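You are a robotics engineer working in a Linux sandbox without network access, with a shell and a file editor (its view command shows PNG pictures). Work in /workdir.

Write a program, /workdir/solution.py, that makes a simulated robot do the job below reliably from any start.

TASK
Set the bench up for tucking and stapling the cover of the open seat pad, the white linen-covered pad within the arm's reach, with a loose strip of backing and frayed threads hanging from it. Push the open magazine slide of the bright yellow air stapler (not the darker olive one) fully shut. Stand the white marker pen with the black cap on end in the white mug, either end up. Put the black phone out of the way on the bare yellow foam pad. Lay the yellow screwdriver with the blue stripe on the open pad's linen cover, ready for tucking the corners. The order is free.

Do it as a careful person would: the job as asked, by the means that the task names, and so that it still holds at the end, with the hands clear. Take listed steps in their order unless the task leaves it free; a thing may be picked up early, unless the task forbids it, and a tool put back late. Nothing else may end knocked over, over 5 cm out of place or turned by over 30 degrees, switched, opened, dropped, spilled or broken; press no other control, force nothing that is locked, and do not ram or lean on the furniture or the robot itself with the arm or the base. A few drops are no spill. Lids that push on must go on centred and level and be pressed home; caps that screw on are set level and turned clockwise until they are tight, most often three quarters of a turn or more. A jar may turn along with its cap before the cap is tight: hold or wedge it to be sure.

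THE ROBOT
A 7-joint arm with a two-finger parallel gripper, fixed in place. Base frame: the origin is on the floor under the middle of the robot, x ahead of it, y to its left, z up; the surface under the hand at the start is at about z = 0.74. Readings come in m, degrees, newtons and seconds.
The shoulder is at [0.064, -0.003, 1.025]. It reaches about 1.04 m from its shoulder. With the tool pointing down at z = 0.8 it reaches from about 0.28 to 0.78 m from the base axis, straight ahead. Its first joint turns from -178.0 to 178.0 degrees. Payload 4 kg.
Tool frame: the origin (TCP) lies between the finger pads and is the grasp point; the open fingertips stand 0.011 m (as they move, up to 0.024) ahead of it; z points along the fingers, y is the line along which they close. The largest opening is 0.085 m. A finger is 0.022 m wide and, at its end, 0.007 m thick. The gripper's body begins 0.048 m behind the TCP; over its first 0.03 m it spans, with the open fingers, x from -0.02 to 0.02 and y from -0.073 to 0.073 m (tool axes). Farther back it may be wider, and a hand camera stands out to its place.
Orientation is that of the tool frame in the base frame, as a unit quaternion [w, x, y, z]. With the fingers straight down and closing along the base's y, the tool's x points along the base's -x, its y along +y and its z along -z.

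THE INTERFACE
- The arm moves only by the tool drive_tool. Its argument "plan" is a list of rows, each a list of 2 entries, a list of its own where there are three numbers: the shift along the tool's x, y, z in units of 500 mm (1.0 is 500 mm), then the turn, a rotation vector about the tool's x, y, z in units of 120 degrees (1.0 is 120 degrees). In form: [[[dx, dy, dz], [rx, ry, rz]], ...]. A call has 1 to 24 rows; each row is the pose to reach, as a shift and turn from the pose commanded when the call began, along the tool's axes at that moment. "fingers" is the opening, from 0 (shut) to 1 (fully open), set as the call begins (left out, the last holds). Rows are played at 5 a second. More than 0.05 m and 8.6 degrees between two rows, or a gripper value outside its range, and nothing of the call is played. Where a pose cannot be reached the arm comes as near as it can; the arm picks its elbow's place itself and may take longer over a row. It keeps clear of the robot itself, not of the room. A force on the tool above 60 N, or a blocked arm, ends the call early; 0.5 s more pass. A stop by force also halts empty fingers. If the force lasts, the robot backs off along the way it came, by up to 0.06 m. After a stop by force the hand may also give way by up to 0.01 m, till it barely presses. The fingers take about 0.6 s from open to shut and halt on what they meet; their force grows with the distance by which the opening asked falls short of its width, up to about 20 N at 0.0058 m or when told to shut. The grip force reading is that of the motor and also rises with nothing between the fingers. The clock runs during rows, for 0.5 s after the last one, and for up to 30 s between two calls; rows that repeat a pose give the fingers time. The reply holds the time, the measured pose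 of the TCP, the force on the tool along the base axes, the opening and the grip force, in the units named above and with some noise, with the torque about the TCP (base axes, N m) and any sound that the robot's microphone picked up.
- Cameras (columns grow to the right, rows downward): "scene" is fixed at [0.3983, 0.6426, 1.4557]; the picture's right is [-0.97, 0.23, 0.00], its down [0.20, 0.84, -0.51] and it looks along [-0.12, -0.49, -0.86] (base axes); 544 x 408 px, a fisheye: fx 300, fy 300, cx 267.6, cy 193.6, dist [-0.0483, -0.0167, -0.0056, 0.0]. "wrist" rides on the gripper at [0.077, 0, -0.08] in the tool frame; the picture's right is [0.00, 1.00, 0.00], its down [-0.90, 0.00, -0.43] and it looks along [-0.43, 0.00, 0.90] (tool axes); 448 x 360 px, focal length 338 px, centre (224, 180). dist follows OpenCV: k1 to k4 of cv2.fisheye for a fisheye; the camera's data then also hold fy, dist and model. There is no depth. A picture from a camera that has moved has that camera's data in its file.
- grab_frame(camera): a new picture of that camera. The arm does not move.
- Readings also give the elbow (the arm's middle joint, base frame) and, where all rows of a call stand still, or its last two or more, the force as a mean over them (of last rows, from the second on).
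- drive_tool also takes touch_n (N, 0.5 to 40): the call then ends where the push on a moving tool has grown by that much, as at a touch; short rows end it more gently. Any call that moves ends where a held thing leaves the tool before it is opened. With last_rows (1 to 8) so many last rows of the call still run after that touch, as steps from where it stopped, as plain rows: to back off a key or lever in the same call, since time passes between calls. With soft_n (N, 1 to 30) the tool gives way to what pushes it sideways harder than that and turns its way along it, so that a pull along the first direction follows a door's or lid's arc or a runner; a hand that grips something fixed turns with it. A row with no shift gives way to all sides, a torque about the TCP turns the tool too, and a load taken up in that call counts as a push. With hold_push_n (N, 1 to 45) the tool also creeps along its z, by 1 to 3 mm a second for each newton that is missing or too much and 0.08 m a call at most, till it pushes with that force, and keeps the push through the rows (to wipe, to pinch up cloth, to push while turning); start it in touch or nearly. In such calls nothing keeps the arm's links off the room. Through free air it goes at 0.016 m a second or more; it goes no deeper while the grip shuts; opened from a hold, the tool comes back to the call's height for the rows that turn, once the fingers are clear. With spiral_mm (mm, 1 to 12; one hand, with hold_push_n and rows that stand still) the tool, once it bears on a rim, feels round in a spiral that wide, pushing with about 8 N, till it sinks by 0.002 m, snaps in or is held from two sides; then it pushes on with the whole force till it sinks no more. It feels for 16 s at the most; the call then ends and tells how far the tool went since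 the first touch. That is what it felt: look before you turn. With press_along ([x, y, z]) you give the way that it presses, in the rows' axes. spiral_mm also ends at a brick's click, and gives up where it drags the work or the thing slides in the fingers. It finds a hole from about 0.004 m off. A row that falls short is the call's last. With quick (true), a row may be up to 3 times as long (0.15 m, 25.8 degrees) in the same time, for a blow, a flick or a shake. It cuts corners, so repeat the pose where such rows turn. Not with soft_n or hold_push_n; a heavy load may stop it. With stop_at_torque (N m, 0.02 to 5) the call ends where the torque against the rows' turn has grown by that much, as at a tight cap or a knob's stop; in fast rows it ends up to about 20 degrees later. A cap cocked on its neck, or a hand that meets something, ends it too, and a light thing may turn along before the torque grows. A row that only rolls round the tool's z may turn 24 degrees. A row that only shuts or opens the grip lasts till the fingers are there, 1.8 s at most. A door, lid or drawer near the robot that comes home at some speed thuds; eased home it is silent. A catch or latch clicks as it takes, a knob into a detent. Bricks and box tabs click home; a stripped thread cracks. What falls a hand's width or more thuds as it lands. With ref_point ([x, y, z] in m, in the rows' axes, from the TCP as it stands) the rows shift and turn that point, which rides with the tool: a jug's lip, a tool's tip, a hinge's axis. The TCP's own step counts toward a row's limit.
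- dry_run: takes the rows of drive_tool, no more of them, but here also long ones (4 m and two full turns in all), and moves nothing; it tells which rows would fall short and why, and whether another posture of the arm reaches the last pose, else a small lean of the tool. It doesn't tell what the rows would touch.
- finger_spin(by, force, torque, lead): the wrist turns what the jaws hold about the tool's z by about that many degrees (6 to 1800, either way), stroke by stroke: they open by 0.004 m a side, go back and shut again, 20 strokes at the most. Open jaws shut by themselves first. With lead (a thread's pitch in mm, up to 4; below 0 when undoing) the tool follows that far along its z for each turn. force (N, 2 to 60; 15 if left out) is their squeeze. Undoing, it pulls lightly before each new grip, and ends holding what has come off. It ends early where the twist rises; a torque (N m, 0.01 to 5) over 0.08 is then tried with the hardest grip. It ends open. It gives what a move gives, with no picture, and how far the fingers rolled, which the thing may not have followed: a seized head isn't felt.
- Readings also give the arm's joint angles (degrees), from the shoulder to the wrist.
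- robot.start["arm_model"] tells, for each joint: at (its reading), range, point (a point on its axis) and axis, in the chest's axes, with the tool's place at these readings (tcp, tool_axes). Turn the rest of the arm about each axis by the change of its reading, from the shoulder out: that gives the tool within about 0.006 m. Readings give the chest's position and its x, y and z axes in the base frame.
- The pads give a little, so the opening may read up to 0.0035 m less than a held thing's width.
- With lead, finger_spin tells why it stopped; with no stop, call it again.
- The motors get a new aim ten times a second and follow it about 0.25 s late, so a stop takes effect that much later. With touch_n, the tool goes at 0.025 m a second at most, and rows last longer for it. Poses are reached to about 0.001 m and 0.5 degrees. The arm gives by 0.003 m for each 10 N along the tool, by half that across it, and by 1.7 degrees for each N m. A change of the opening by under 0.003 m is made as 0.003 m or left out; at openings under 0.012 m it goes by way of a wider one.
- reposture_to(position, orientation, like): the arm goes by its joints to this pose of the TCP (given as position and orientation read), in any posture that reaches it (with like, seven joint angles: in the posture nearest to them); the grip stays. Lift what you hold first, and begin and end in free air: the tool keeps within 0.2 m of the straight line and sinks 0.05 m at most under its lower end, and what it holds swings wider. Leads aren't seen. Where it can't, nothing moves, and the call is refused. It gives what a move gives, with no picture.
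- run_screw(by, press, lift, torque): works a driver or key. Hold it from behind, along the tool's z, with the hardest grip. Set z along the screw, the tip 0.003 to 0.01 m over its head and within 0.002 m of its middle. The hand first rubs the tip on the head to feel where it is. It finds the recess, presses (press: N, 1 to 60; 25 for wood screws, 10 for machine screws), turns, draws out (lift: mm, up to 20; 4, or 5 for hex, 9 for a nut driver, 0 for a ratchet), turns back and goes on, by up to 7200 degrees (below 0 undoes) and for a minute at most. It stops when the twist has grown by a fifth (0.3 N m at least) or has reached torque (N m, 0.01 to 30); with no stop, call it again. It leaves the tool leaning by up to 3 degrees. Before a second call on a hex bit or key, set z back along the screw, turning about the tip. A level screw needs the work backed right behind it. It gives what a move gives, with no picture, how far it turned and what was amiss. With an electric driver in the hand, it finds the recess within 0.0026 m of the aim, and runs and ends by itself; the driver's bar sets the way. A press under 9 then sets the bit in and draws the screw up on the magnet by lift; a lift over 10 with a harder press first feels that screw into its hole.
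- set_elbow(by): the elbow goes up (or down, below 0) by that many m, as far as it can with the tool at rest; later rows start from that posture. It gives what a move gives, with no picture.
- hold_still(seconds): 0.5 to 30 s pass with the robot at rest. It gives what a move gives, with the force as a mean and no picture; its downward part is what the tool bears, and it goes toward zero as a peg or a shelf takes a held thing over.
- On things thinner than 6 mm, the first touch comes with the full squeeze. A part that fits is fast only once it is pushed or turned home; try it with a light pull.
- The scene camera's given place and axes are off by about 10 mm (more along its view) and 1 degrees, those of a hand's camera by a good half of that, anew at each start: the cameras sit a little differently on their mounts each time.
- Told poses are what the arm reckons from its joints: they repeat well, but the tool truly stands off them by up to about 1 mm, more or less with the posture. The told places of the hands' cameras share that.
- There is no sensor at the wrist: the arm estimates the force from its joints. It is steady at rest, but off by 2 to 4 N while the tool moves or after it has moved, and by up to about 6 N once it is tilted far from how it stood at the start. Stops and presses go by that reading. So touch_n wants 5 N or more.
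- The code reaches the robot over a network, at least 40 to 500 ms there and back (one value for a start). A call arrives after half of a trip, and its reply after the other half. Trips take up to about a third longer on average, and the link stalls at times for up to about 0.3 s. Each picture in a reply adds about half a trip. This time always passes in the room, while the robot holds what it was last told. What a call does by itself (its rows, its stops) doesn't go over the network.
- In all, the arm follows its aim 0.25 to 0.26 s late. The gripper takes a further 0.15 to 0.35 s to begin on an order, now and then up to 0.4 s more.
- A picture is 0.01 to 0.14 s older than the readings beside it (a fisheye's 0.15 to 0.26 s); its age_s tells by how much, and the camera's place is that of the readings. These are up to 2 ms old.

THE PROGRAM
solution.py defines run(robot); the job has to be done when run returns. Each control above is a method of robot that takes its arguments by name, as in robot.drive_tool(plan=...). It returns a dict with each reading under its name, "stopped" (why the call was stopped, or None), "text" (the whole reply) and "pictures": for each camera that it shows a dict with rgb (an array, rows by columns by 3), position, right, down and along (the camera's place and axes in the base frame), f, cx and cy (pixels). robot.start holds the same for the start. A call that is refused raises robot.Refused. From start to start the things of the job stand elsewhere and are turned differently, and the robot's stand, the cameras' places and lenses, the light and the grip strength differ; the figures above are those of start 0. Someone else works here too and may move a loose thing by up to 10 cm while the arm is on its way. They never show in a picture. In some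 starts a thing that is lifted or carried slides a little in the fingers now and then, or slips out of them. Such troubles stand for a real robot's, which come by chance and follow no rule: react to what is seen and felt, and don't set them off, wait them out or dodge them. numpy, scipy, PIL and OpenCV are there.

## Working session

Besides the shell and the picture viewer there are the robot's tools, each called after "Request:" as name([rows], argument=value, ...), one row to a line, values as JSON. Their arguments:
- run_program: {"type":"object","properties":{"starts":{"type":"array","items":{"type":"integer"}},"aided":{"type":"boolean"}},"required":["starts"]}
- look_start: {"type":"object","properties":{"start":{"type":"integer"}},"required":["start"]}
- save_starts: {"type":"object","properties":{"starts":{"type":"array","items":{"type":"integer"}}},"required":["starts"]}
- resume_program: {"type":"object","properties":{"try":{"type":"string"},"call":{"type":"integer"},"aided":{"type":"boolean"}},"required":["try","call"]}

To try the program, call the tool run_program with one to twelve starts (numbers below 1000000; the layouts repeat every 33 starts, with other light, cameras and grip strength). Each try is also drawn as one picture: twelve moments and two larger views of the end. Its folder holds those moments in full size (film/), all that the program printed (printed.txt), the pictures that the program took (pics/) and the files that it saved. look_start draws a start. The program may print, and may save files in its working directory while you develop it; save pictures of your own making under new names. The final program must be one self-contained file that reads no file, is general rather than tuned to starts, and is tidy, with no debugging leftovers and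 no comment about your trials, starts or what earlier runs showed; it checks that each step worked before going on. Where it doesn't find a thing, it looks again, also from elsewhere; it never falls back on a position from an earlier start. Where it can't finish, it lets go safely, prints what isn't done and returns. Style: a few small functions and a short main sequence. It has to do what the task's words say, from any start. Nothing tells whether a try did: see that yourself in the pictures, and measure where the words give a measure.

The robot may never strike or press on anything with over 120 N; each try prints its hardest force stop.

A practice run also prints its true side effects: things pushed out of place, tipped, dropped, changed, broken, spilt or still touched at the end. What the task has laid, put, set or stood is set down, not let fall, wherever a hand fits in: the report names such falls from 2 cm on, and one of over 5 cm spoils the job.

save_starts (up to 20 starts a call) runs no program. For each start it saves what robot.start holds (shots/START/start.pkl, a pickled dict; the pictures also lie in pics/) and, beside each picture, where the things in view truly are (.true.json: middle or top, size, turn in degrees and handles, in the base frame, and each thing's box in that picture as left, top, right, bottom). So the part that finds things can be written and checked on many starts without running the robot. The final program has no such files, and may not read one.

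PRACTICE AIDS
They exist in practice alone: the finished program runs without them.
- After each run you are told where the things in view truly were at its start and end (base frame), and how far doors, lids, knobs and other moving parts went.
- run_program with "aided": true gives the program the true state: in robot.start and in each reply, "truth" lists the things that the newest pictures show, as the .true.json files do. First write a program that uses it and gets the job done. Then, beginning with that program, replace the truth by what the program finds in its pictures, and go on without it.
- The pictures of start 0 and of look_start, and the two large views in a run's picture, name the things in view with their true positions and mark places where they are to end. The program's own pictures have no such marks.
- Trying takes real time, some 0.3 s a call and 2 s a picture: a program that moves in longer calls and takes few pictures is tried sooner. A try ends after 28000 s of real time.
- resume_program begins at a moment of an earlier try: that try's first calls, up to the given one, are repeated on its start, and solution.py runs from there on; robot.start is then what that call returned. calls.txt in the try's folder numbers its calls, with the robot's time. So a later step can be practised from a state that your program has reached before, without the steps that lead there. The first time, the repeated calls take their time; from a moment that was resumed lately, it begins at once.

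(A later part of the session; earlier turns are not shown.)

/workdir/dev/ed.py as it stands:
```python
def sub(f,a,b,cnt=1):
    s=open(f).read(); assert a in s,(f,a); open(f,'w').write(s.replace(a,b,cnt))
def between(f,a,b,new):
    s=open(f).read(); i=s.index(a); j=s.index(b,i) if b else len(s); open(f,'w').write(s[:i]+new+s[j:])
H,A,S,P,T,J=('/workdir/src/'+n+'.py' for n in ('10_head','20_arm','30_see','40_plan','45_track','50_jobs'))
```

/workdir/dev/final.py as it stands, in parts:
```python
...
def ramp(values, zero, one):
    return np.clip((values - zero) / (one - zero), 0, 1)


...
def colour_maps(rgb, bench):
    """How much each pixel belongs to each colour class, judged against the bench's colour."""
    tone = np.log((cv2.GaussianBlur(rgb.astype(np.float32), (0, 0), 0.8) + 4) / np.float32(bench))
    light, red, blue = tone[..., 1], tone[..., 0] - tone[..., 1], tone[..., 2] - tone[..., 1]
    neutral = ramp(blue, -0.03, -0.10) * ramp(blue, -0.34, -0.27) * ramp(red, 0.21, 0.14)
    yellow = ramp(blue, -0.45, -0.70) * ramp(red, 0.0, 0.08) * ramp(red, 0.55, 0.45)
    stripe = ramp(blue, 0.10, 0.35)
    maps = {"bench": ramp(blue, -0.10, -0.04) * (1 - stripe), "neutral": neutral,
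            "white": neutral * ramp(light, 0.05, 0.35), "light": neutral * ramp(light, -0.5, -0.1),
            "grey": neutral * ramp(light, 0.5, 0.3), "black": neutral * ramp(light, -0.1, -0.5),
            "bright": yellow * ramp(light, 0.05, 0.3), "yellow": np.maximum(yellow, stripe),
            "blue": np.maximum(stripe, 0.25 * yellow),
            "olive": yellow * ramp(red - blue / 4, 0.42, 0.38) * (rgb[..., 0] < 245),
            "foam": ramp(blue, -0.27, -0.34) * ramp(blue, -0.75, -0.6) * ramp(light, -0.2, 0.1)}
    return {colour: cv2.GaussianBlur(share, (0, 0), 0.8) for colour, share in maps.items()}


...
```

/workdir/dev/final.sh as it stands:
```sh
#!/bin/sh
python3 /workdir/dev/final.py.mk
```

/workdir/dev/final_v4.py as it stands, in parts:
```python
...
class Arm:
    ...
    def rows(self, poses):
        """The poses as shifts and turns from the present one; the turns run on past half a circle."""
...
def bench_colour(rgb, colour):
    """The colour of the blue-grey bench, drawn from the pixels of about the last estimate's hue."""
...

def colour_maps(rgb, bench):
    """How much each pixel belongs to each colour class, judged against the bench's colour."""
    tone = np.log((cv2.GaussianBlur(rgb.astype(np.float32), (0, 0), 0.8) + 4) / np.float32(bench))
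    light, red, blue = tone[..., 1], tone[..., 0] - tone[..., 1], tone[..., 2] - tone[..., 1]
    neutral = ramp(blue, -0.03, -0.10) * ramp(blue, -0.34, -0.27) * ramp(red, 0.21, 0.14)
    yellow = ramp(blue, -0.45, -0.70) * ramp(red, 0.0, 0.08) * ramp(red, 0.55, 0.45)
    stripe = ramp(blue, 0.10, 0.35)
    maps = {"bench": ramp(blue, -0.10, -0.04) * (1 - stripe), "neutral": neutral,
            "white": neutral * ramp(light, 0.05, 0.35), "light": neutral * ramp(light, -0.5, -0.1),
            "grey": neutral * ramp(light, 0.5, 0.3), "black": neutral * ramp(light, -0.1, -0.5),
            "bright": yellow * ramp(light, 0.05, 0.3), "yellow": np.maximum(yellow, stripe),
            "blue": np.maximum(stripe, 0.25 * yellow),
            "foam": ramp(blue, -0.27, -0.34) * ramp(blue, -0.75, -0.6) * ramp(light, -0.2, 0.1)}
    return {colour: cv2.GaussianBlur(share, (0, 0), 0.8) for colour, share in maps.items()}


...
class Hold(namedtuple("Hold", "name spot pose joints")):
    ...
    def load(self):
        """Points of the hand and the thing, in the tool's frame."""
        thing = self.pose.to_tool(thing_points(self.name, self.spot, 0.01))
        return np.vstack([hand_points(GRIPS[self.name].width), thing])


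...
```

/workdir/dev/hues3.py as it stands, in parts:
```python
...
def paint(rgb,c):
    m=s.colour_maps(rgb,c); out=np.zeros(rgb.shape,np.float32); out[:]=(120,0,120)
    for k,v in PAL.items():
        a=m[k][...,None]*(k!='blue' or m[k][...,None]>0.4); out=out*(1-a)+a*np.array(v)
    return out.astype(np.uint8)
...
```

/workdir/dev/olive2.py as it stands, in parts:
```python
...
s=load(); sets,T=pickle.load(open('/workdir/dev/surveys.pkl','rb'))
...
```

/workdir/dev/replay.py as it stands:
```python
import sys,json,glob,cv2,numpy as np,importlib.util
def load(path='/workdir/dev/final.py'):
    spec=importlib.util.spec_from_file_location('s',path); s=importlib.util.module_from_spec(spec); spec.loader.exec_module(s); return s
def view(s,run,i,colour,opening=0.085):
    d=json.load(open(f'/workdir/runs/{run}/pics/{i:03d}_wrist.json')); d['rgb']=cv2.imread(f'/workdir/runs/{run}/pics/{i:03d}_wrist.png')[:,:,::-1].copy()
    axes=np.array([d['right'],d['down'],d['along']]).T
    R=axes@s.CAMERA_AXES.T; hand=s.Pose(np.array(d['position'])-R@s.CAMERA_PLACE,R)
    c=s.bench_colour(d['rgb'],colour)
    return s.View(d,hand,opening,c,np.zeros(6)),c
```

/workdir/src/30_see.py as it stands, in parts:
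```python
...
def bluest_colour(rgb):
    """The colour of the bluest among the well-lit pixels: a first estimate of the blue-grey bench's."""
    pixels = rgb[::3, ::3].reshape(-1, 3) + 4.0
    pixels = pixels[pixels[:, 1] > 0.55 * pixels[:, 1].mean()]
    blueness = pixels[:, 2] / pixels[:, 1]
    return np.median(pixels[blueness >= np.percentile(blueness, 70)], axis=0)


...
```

```bash
cd /workdir; python3 - <<'E'
import sys; sys.path.insert(0,'dev')
from ed import *
sub(S,'''def colour_maps(rgb, bench):
    """How much each pixel belongs to each colour class, judged against the bench's colour."""
    tone = np.log((cv2.GaussianBlur(rgb.astype(np.float32), (0, 0), 0.8) + 4) / np.float32(bench))
    light, red, blue = tone[..., 1], tone[..., 0] - tone[..., 1], tone[..., 2] - tone[..., 1]
''','''def unbleached(blue, green):
    """The blueness of the pixels, with each overexposed patch made no bluer than the bright pixels round it."""
    patches, count = ndimage.label(green > 250)
    rims = (ndimage.grey_dilation(patches, 7) * ((patches == 0) & (green > 220))).ravel()
    rim_blue = np.bincount(rims, blue.ravel(), count + 1) / (np.bincount(rims, minlength=count + 1) + 1)
    return np.where(patches > 0, np.minimum(blue, np.float32(rim_blue)[patches]), blue)


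def colour_maps(rgb, bench):
    """How much each pixel belongs to each colour class, judged against the bench's colour."""
    smooth = cv2.GaussianBlur(rgb.astype(np.float32), (0, 0), 0.8) + 4
    tone = np.log(smooth / np.float32(bench))
    light, red = tone[..., 1], tone[..., 0] - tone[..., 1]
    blue = unbleached(tone[..., 2] - light, smooth[..., 1])
''')
E
sh dev/final.sh; python3 dev/lint.py; python3 - <<'E'
import sys,time; sys.path.insert(0,'/workdir/dev')
from olive2 import *
import hues3
o=load('/workdir/dev/final_v4.py'); rows=[]
def both(rgb,col):
    hues3.s=o; a=hues3.paint(rgb,col); hues3.s=s; b=hues3.paint(rgb,col)
    return cv2.resize(np.hstack([rgb[:,:,::-1],a,b]),None,fx=0.62,fy=0.62,interpolation=cv2.INTER_AREA)
for n,g,i in ((158,1,4),(5094,1,4),(116,1.3,4),(173,1.3,5),(26,1.6,4),(26,1.6,2)):
    pics=[np.uint8(np.clip(p['rgb']*g+0.5,0,255)) for p,_,_ in sets[n]]; col=s.bench_colour(pics[i],s.bluest_colour(np.vstack(pics))); rows.append(both(pics[i],col))
for k in (247,267):
    rgb=cv2.imread(f'/workdir/runs/047_start5094/pics/{k}_wrist.png')[:,:,::-1].copy(); rows.append(both(rgb,s.bench_colour(rgb,np.array([141.,155,181]))))
t=time.time(); s.colour_maps(rgb,col); print(time.time()-t)
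cv2.imwrite('/workdir/viz/b.png',np.vstack([np.hstack(rows[i:i+2]) for i in range(0,8,2)]))
E
```

```text
unused ['run']
undefined []
0.017038583755493164
```

View /workdir/viz/b.png

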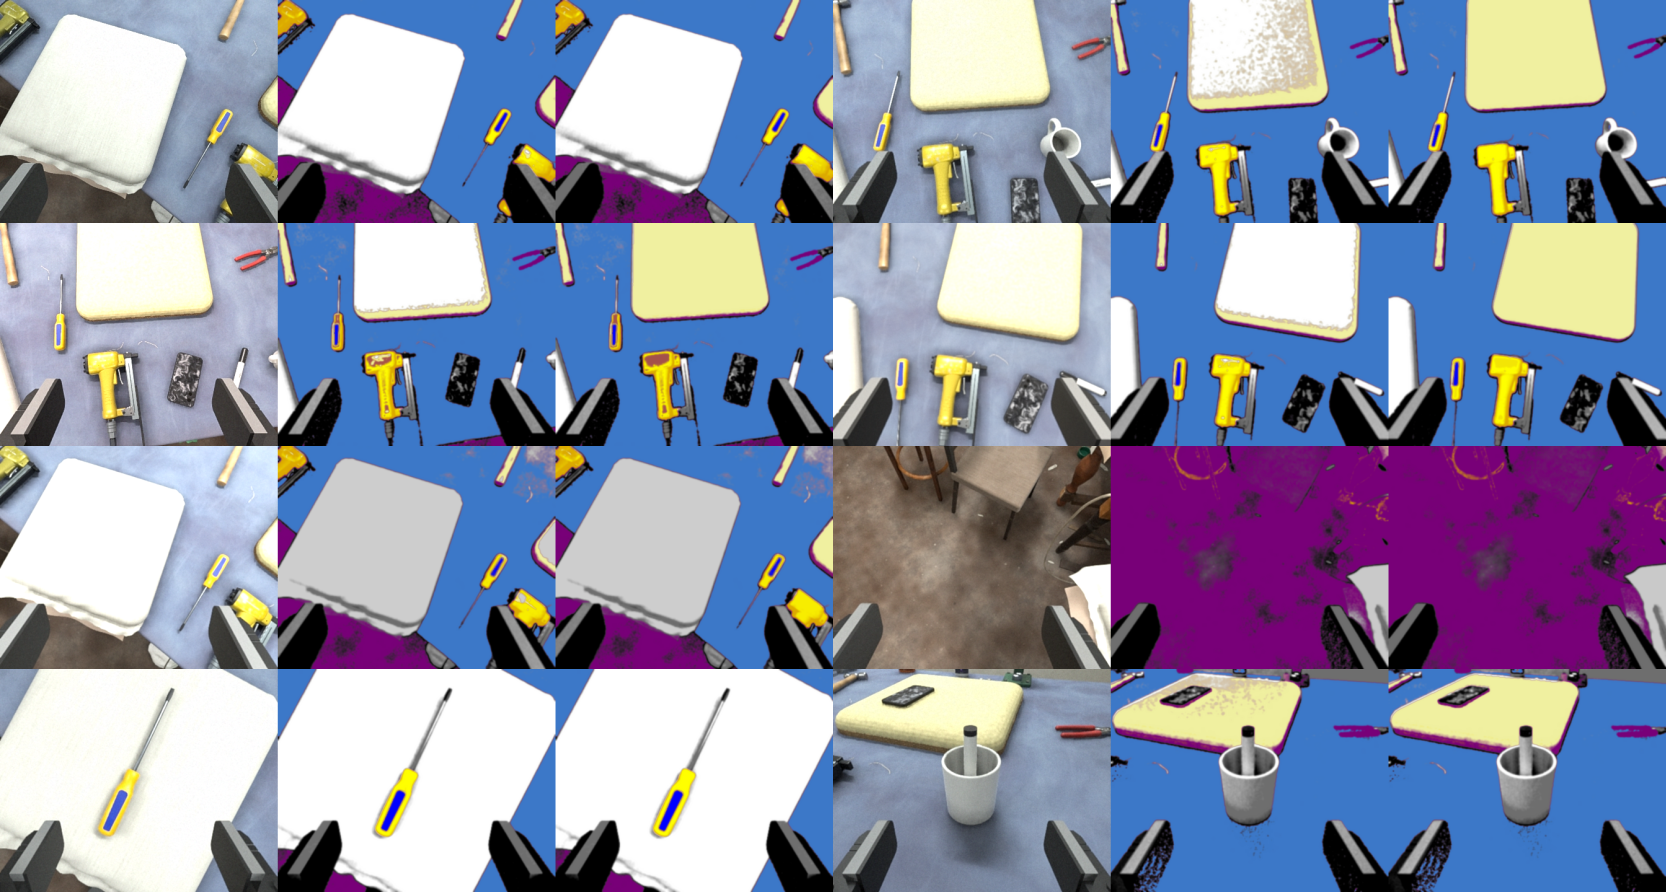

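```bash
cd /workdir; python3 - <<'E'
import sys; sys.path.insert(0,'dev')
from ed import *
sub(S,'''    light, red = tone[..., 1], tone[..., 0] - tone[..., 1]
''','''    light, red, red_is_full = tone[..., 1], tone[..., 0] - tone[..., 1], smooth[..., 0] > 250
''')
sub(S,"yellow = ramp(blue, -0.45, -0.70) * ramp(red, 0.0, 0.08) * ramp(red, 0.55, 0.45)","yellow = ramp(blue, -0.45, -0.70) * np.maximum(ramp(red, 0.0, 0.08), red_is_full) * ramp(red, 0.55, 0.45)")
sub(S,"* (rgb[..., 0] < 245),","* ~red_is_full,")
E
sh dev/final.sh; python3 dev/lint.py; python3 dev/margins.py dev/final.py 1.3 5;  python3 dev/margins.py dev/final.py 0.4 7
```

```text
unused ['run']
undefined []
21 sets, gain 1.3
foam least 0.45 missed [] wrong []
   lowest true [(19, 0.83), (1986, 0.87), (39, 0.89), (101, 0.92)]
   highest false [(1, 0.0, 'vs', 0.95, None), (12, 0.0, 'vs', 0.96, None), (19, 0.0, 'vs', 0.83, None), (26, 0.0, 'vs', 0.92, None)]
linen least 0.4 missed [] wrong []
   lowest true [(116, 0.6), (162, 0.66), (138, 0.7), (1004, 0.71)]
   highest false [(1, 0.0, 'vs', 0.79, None), (12, 0.0, 'vs', 0.83, None), (19, 0.0, 'vs', 0.87, None), (26, 0.0, 'vs', 0.84, None)]
stapler least 0.33 missed [] wrong []
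   lowest true [(1998, 0.55), (173, 0.57), (31, 0.58), (48, 0.59)]
   highest false [(1986, 0.25, 'vs', 0.63, (0.48, -0.01)), (1998, 0.25, 'vs', 0.55, (0.41, 0.53)), (1, 0.23, 'vs', 0.61, (0.75, 0.05)), (1019, 0.23, 'vs', 0.61, (0.69, 0.18))]
mug least 0.5 missed [] wrong []
   lowest true [(173, 0.75), (1998, 0.77), (145, 0.78), (5060, 0.79)]
   highest false [(1004, 0.61, 'vs', 0.89, (0.58, 0.09)), (1998, 0.48, 'vs', 0.77, (1.13, -0.14)), (39, 0.46, 'vs', 0.88, (0.38, -0.18)), (5060, 0.38, 'vs', 0.79, (0.66, 0.09))]
phone least 0.52 missed [] wrong []
   lowest true [(1, 0.75), (101, 0.76), (152, 0.77), (1019, 0.79)]
   highest false [(26, 0.62, 'vs', 0.94, (0.49, -0.37)), (12, 0.59, 'vs', 0.85, (0.29, 0.18)), (157, 0.56, 'vs', 0.89, (0.2, 0.34)), (1035, 0.53, 'vs', 0.91, (0.3, 0.12))]
marker least 0.48 missed [] wrong []
   lowest true [(5060, 0.55), (26, 0.59), (116, 0.61), (1019, 0.62)]
   highest false [(19, 0.58, 'vs', 0.76, (0.63, 0.05)), (1019, 0.4, 'vs', 0.62, (0.57, 0.05)), (26, 0.4, 'vs', 0.59, (0.01, -0.28)), (138, 0.4, 'vs', 0.65, (0.08, -0.08))]
screwdriver least 0.48 missed [1] wrong []
   lowest true [(1, 0.41), (1004, 0.57), (26, 0.58), (138, 0.65)]
   highest false [(31, 0.46, 'vs', 0.76, (0.37, 0.39)), (19, 0.45, 'vs', 0.69, (0.75, 0.32)), (1, 0.45, 'vs', 0.41, (0.41, 0.64)), (101, 0.44, 'vs', 0.7, (0.72, 0.09))]
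15 sets, gain 0.4
foam least 0.45 missed [] wrong []
   lowest true [(144, 0.89), (101, 0.91), (133, 0.92), (1010, 0.93)]
   highest false [(1, 0.0, 'vs', 0.95, None), (16, 0.0, 'vs', 0.97, None), (25, 0.0, 'vs', 0.96, None), (32, 0.0, 'vs', 0.95, None)]
linen least 0.4 missed [] wrong []
   lowest true [(153, 0.78), (16, 0.78), (25, 0.81), (1, 0.81)]
   highest false [(1, 0.0, 'vs', 0.81, None), (16, 0.0, 'vs', 0.78, None), (25, 0.0, 'vs', 0.81, None), (32, 0.0, 'vs', 0.97, None)]
stapler least 0.33 missed [] wrong []
   lowest true [(173, 0.55), (1, 0.55), (1987, 0.57), (1031, 0.57)]
   highest false [(5014, 0.24, 'vs', 0.65, (0.36, 0.55)), (101, 0.23, 'vs', 0.62, (0.66, -0.09)), (1, 0.23, 'vs', 0.55, (0.72, 0.22)), (25, 0.22, 'vs', 0.63, (0.45, 0.55))]
mug least 0.5 missed [] wrong []
   lowest true [(173, 0.75), (1031, 0.75), (160, 0.78), (5014, 0.78)]
   highest false [(16, 0.55, 'vs', 0.84, (0.52, 0.23)), (1031, 0.39, 'vs', 0.75, (-0.04, -1.09)), (5014, 0.38, 'vs', 0.78, (0.42, 0.21)), (44, 0.37, 'vs', 0.79, (0.67, 0.09))]
phone least 0.52 missed [] wrong []
   lowest true [(133, 0.67), (1, 0.73), (101, 0.75), (1010, 0.8)]
   highest false [(101, 0.59, 'vs', 0.75, (0.34, -0.03)), (1987, 0.51, 'vs', 0.85, (0.43, 0.04)), (25, 0.5, 'vs', 0.91, (0.19, 0.35)), (5014, 0.43, 'vs', 0.89, (-0.19, 0.59))]
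marker least 0.48 missed [] wrong []
   lowest true [(44, 0.53), (5014, 0.55), (153, 0.6), (173, 0.66)]
   highest false [(101, 0.41, 'vs', 0.75, (0.36, -0.03)), (1987, 0.41, 'vs', 0.67, (0.07, 0.1)), (144, 0.37, 'vs', 0.79, (0.52, -0.05)), (44, 0.35, 'vs', 0.53, (0.25, 0.32))]
screwdriver least 0.48 missed [] wrong []
   lowest true [(44, 0.62), (153, 0.67), (173, 0.68), (101, 0.68)]
   highest false [(101, 0.44, 'vs', 0.68, (0.72, 0.09)), (133, 0.44, 'vs', 0.74, (0.83, 0.1)), (1, 0.43, 'vs', 0.7, (0.83, 0.1)), (1987, 0.42, 'vs', 0.69, (0.51, 0.53))]
```

```bash
cd /workdir; python3 dev/margins.py dev/final.py > dev/margins2.txt 2>&1; cat dev/margins2.txt
```

```text
Still running in the background as job /tmp/bash_jobs.1000/10a77e5adad0 (pid 11888).
```

```bash
cd /workdir; cat dev/margins2.txt; sed -n 1,140p dev/final.py
```

```text
105 sets, gain 1
foam least 0.45 missed [] wrong []
   lowest true [(1990, 0.83), (1980, 0.83), (19, 0.83), (167, 0.83)]
   highest false [(1, 0.0, 'vs', 0.95, None), (3, 0.0, 'vs', 0.96, None), (4, 0.0, 'vs', 0.93, None), (8, 0.0, 'vs', 0.96, None)]
linen least 0.4 missed [] wrong []
   lowest true [(1993, 0.66), (17, 0.66), (162, 0.66), (30, 0.67)]
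   highest false [(1, 0.0, 'vs', 0.81, None), (3, 0.0, 'vs', 0.89, None), (4, 0.0, 'vs', 0.72, None), (8, 0.0, 'vs', 0.85, None)]
stapler least 0.33 missed [] wrong []
   lowest true [(1998, 0.49), (1001, 0.49), (1980, 0.49), (38, 0.51)]
   highest false [(170, 0.34, 'vs', 0.57, (0.42, 0.13)), (157, 0.32, 'vs', 0.62, (0.52, 0.51)), (1980, 0.29, 'vs', 0.49, (-0.11, 1.12)), (1019, 0.27, 'vs', 0.61, (0.32, -0.14))]
mug least 0.5 missed [] wrong []
   lowest true [(1031, 0.75), (1001, 0.76), (173, 0.76), (2004, 0.76)]
   highest false [(23, 0.63, 'vs', 0.9, (0.61, -0.23)), (155, 0.63, 'vs', 0.9, (0.6, -0.23)), (1004, 0.61, 'vs', 0.89, (0.58, 0.09)), (179, 0.6, 'vs', 0.87, (0.57, 0.1))]
phone least 0.52 missed [] wrong []
   lowest true [(10, 0.67), (29, 0.69), (133, 0.69), (1981, 0.7)]
   highest false [(26, 0.62, 'vs', 0.94, (0.49, -0.37)), (12, 0.59, 'vs', 0.85, (0.29, 0.18)), (156, 0.58, 'vs', 0.95, (0.2, 0.34)), (1025, 0.58, 'vs', 0.75, (0.29, 0.08))]
marker least 0.48 missed [] wrong []
   lowest true [(44, 0.53), (161, 0.53), (29, 0.54), (110, 0.55)]
   highest false [(19, 0.59, 'vs', 0.75, (0.63, 0.05)), (167, 0.55, 'vs', 0.69, (0.58, -0.11)), (159, 0.44, 'vs', 0.6, (0.56, 0.26)), (22, 0.43, 'vs', 0.74, (0.57, -0.0))]
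screwdriver least 0.48 missed [] wrong []
   lowest true [(1004, 0.57), (26, 0.57), (179, 0.59), (158, 0.6)]
   highest false [(151, 0.49, 'vs', 0.7, (0.74, 0.32)), (133, 0.46, 'vs', 0.76, (0.41, 0.65)), (31, 0.46, 'vs', 0.75, (0.37, 0.4)), (67, 0.46, 'vs', 0.74, (0.41, 0.65))]
"""Sets the upholstery bench up: shuts the stapler's magazine, lays the screwdriver on the
linen pad, puts the phone on the foam pad and stands the marker in the mug.

Lengths are in metres and angles in radians, in the robot's base frame.
"""
import itertools
from collections import namedtuple
from contextlib import suppress
from functools import lru_cache, partial

import cv2
import numpy as np
from scipy import ndimage
from scipy.optimize import least_squares, minimize
from scipy.spatial.transform import Rotation

BENCH_Z = 0.74
PAD_Z = 0.796
TRAVEL_Z = 0.96
FULL_OPENING = 0.085
STAND_OFF = 0.11
UP = np.array([0.0, 0.0, 1.0])
rad = np.radians

GOALS = {"screwdriver": "linen", "phone": "foam", "marker": "mug"}
PADS = ("foam", "linen")

# Outlines in each thing's own frame (u along it, v to its left), as rounded blocks:
# (u, v, half length, half width, corner radius, height).
SHAPES = {
    "stapler": [(0.076, 0.030, 0.033, 0.051, 0.008, 0.044), (-0.014, 0.020, 0.070, 0.020, 0.010, 0.042),
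                (0.003, -0.053, 0.098, 0.013, 0.002, 0.034), (0.087, -0.050, 0.014, 0.033, 0.002, 0.036),
                (-0.067, -0.020, 0.013, 0.025, 0.002, 0.034), (-0.160, 0.018, 0.080, 0.013, 0.010, 0.036)],
    "slide": [(0.045, -0.008, 0.045, 0.004, 0.001, 0.032), (0.002, 0.004, 0.008, 0.016, 0.001, 0.032)],
    "screwdriver": [(-0.070, 0.0, 0.062, 0.015, 0.008, 0.030), (0.062, 0.0, 0.070, 0.004, 0.002, 0.019)],
    "phone": [(0.0, 0.0, 0.076, 0.040, 0.012, 0.010)],
    "marker": [(0.0, 0.0, 0.0675, 0.009, 0.003, 0.018)],
    "mug": [(0.0, 0.0, 0.039, 0.039, 0.039, 0.095), (0.055, 0.0, 0.022, 0.008, 0.006, 0.088)],
    "standing marker": [(0.0, 0.0, 0.05, 0.05, 0.05, 0.142)],
    "foam": [(0.0, 0.0, 0.226, 0.226, 0.050, 0.056)],
    "linen": [(0.0, 0.0, 0.226, 0.226, 0.040, 0.058)],
}
MUG_HEIGHT, MUG_FLOOR = 0.095, 0.007
MARKER_HALF = 0.0675
SLIDE_SHUT_U, SLIDE_V, SLIDE_HEIGHT, SLIDE_TRAVEL = -0.102, -0.054, 0.022, 0.11

# How each loose thing is gripped: its width there, the opening for the approach, the
# fingertips' height over the bench, and the places along it that may be taken.
Grip = namedtuple("Grip", "width opening tip_height places")
GRIPS = {
    "screwdriver": Grip(0.030, 0.048, 0.004, (-0.052, -0.066, -0.082, -0.098)),
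    "phone": Grip(0.080, FULL_OPENING, 0.001, (0.0, -0.008, 0.008)),
    "marker": Grip(0.018, 0.038, 0.0015, (-0.043, 0.043)),
}


# ---------------------------------------------------------------- geometry

def turn(axis, angle):
    return cv2.Rodrigues(np.asarray(axis, float) * angle)[0]


def rotvec(matrix):
    return Rotation.from_matrix(matrix).as_rotvec()


def heading(angle):
    return np.array([np.cos(angle), np.sin(angle), 0.0])


def wrap(angle):
    return (angle + np.pi) % (2 * np.pi) - np.pi


def tool_axes(azimuth, tilt=0.0, lean=0.0):
    """Fingers down, tilted towards the azimuth, with the camera on that side; lean tips them sideways."""
    return turn(UP, azimuth) @ turn((1, 0, 0), lean) @ turn((0, 1, 0), -tilt) @ np.diag([1.0, -1.0, -1.0])


class Pose(namedtuple("Pose", "p R")):
    """Place and axes of the tool."""

    def shifted(self, by):
        return Pose(self.p + by, self.R)

    def backed(self, distance):
        return self.shifted(-distance * self.R[:, 2])

    def to_base(self, points):
        return points @ self.R.T + self.p

    def to_tool(self, points):
        return (points - self.p) @ self.R

    def carrying(self, local):
        """A pose given in this one's frame, in the base frame."""
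        return Pose(self.to_base(local.p), self.R @ local.R)

    def seen_from(self, frame):
        return Pose(frame.to_tool(self.p), frame.R.T @ self.R)

    def gap(self, other):
        return np.linalg.norm(other.p - self.p), np.linalg.norm(rotvec(self.R.T @ other.R))

    def steps_to(self, other, step, twist=rad(7)):
        distance, angle = self.gap(other)
        count = max(1, int(np.ceil(max(distance / step, angle / twist))))
        spin = rotvec(self.R.T @ other.R)
        return [Pose(self.p + (other.p - self.p) * k, self.R @ turn(spin, k))
                for k in np.arange(1, count + 1) / count]


class Spot(namedtuple("Spot", "x y yaw z pitch roll", defaults=(BENCH_Z, 0.0, 0.0))):
    """Where a thing lies: the middle of its underside, its heading and, if it leans, its tilt."""

    @property
    def pose(self):
        return Pose(np.array([self.x, self.y, self.z]), turn(UP, self.yaw) @ turn((self.roll, self.pitch, 0), 1))

    def at(self, u=0.0, v=0.0, height=0.0):
        return self.pose.to_base(np.stack(np.broadcast_arrays(u, v, height), axis=-1))

    def own(self, points):
        local = self.pose.to_tool(points)
        return local[..., 0], local[..., 1]

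    def nudged(self, u=0.0, v=0.0, yaw=0.0, z=0.0, pitch=0.0, roll=0.0):
        x, y, _ = u * heading(self.yaw) + v * heading(self.yaw + np.pi / 2)
        return Spot(*np.add(self, (x, y, yaw, z, pitch, roll)))

    def distance(self, other):
        return np.hypot(self.x - other.x, self.y - other.y)


ORIGIN = Spot(0.0, 0.0, 0.0, 0.0)


def block_distance(u, v, block):
    """Signed distance from a rounded block's outline, seen from above."""
    bu, bv, half_u, half_v, radius = block[:5]
```

```bash
cd /workdir; cp dev/final.py solution.py; cp dev/final.py dev/final_v5.py; rm -rf src_v5; cp -r src src_v5; md5sum solution.py
```

```text
4833d950adddcfd07350797497296ae9  solution.py
```

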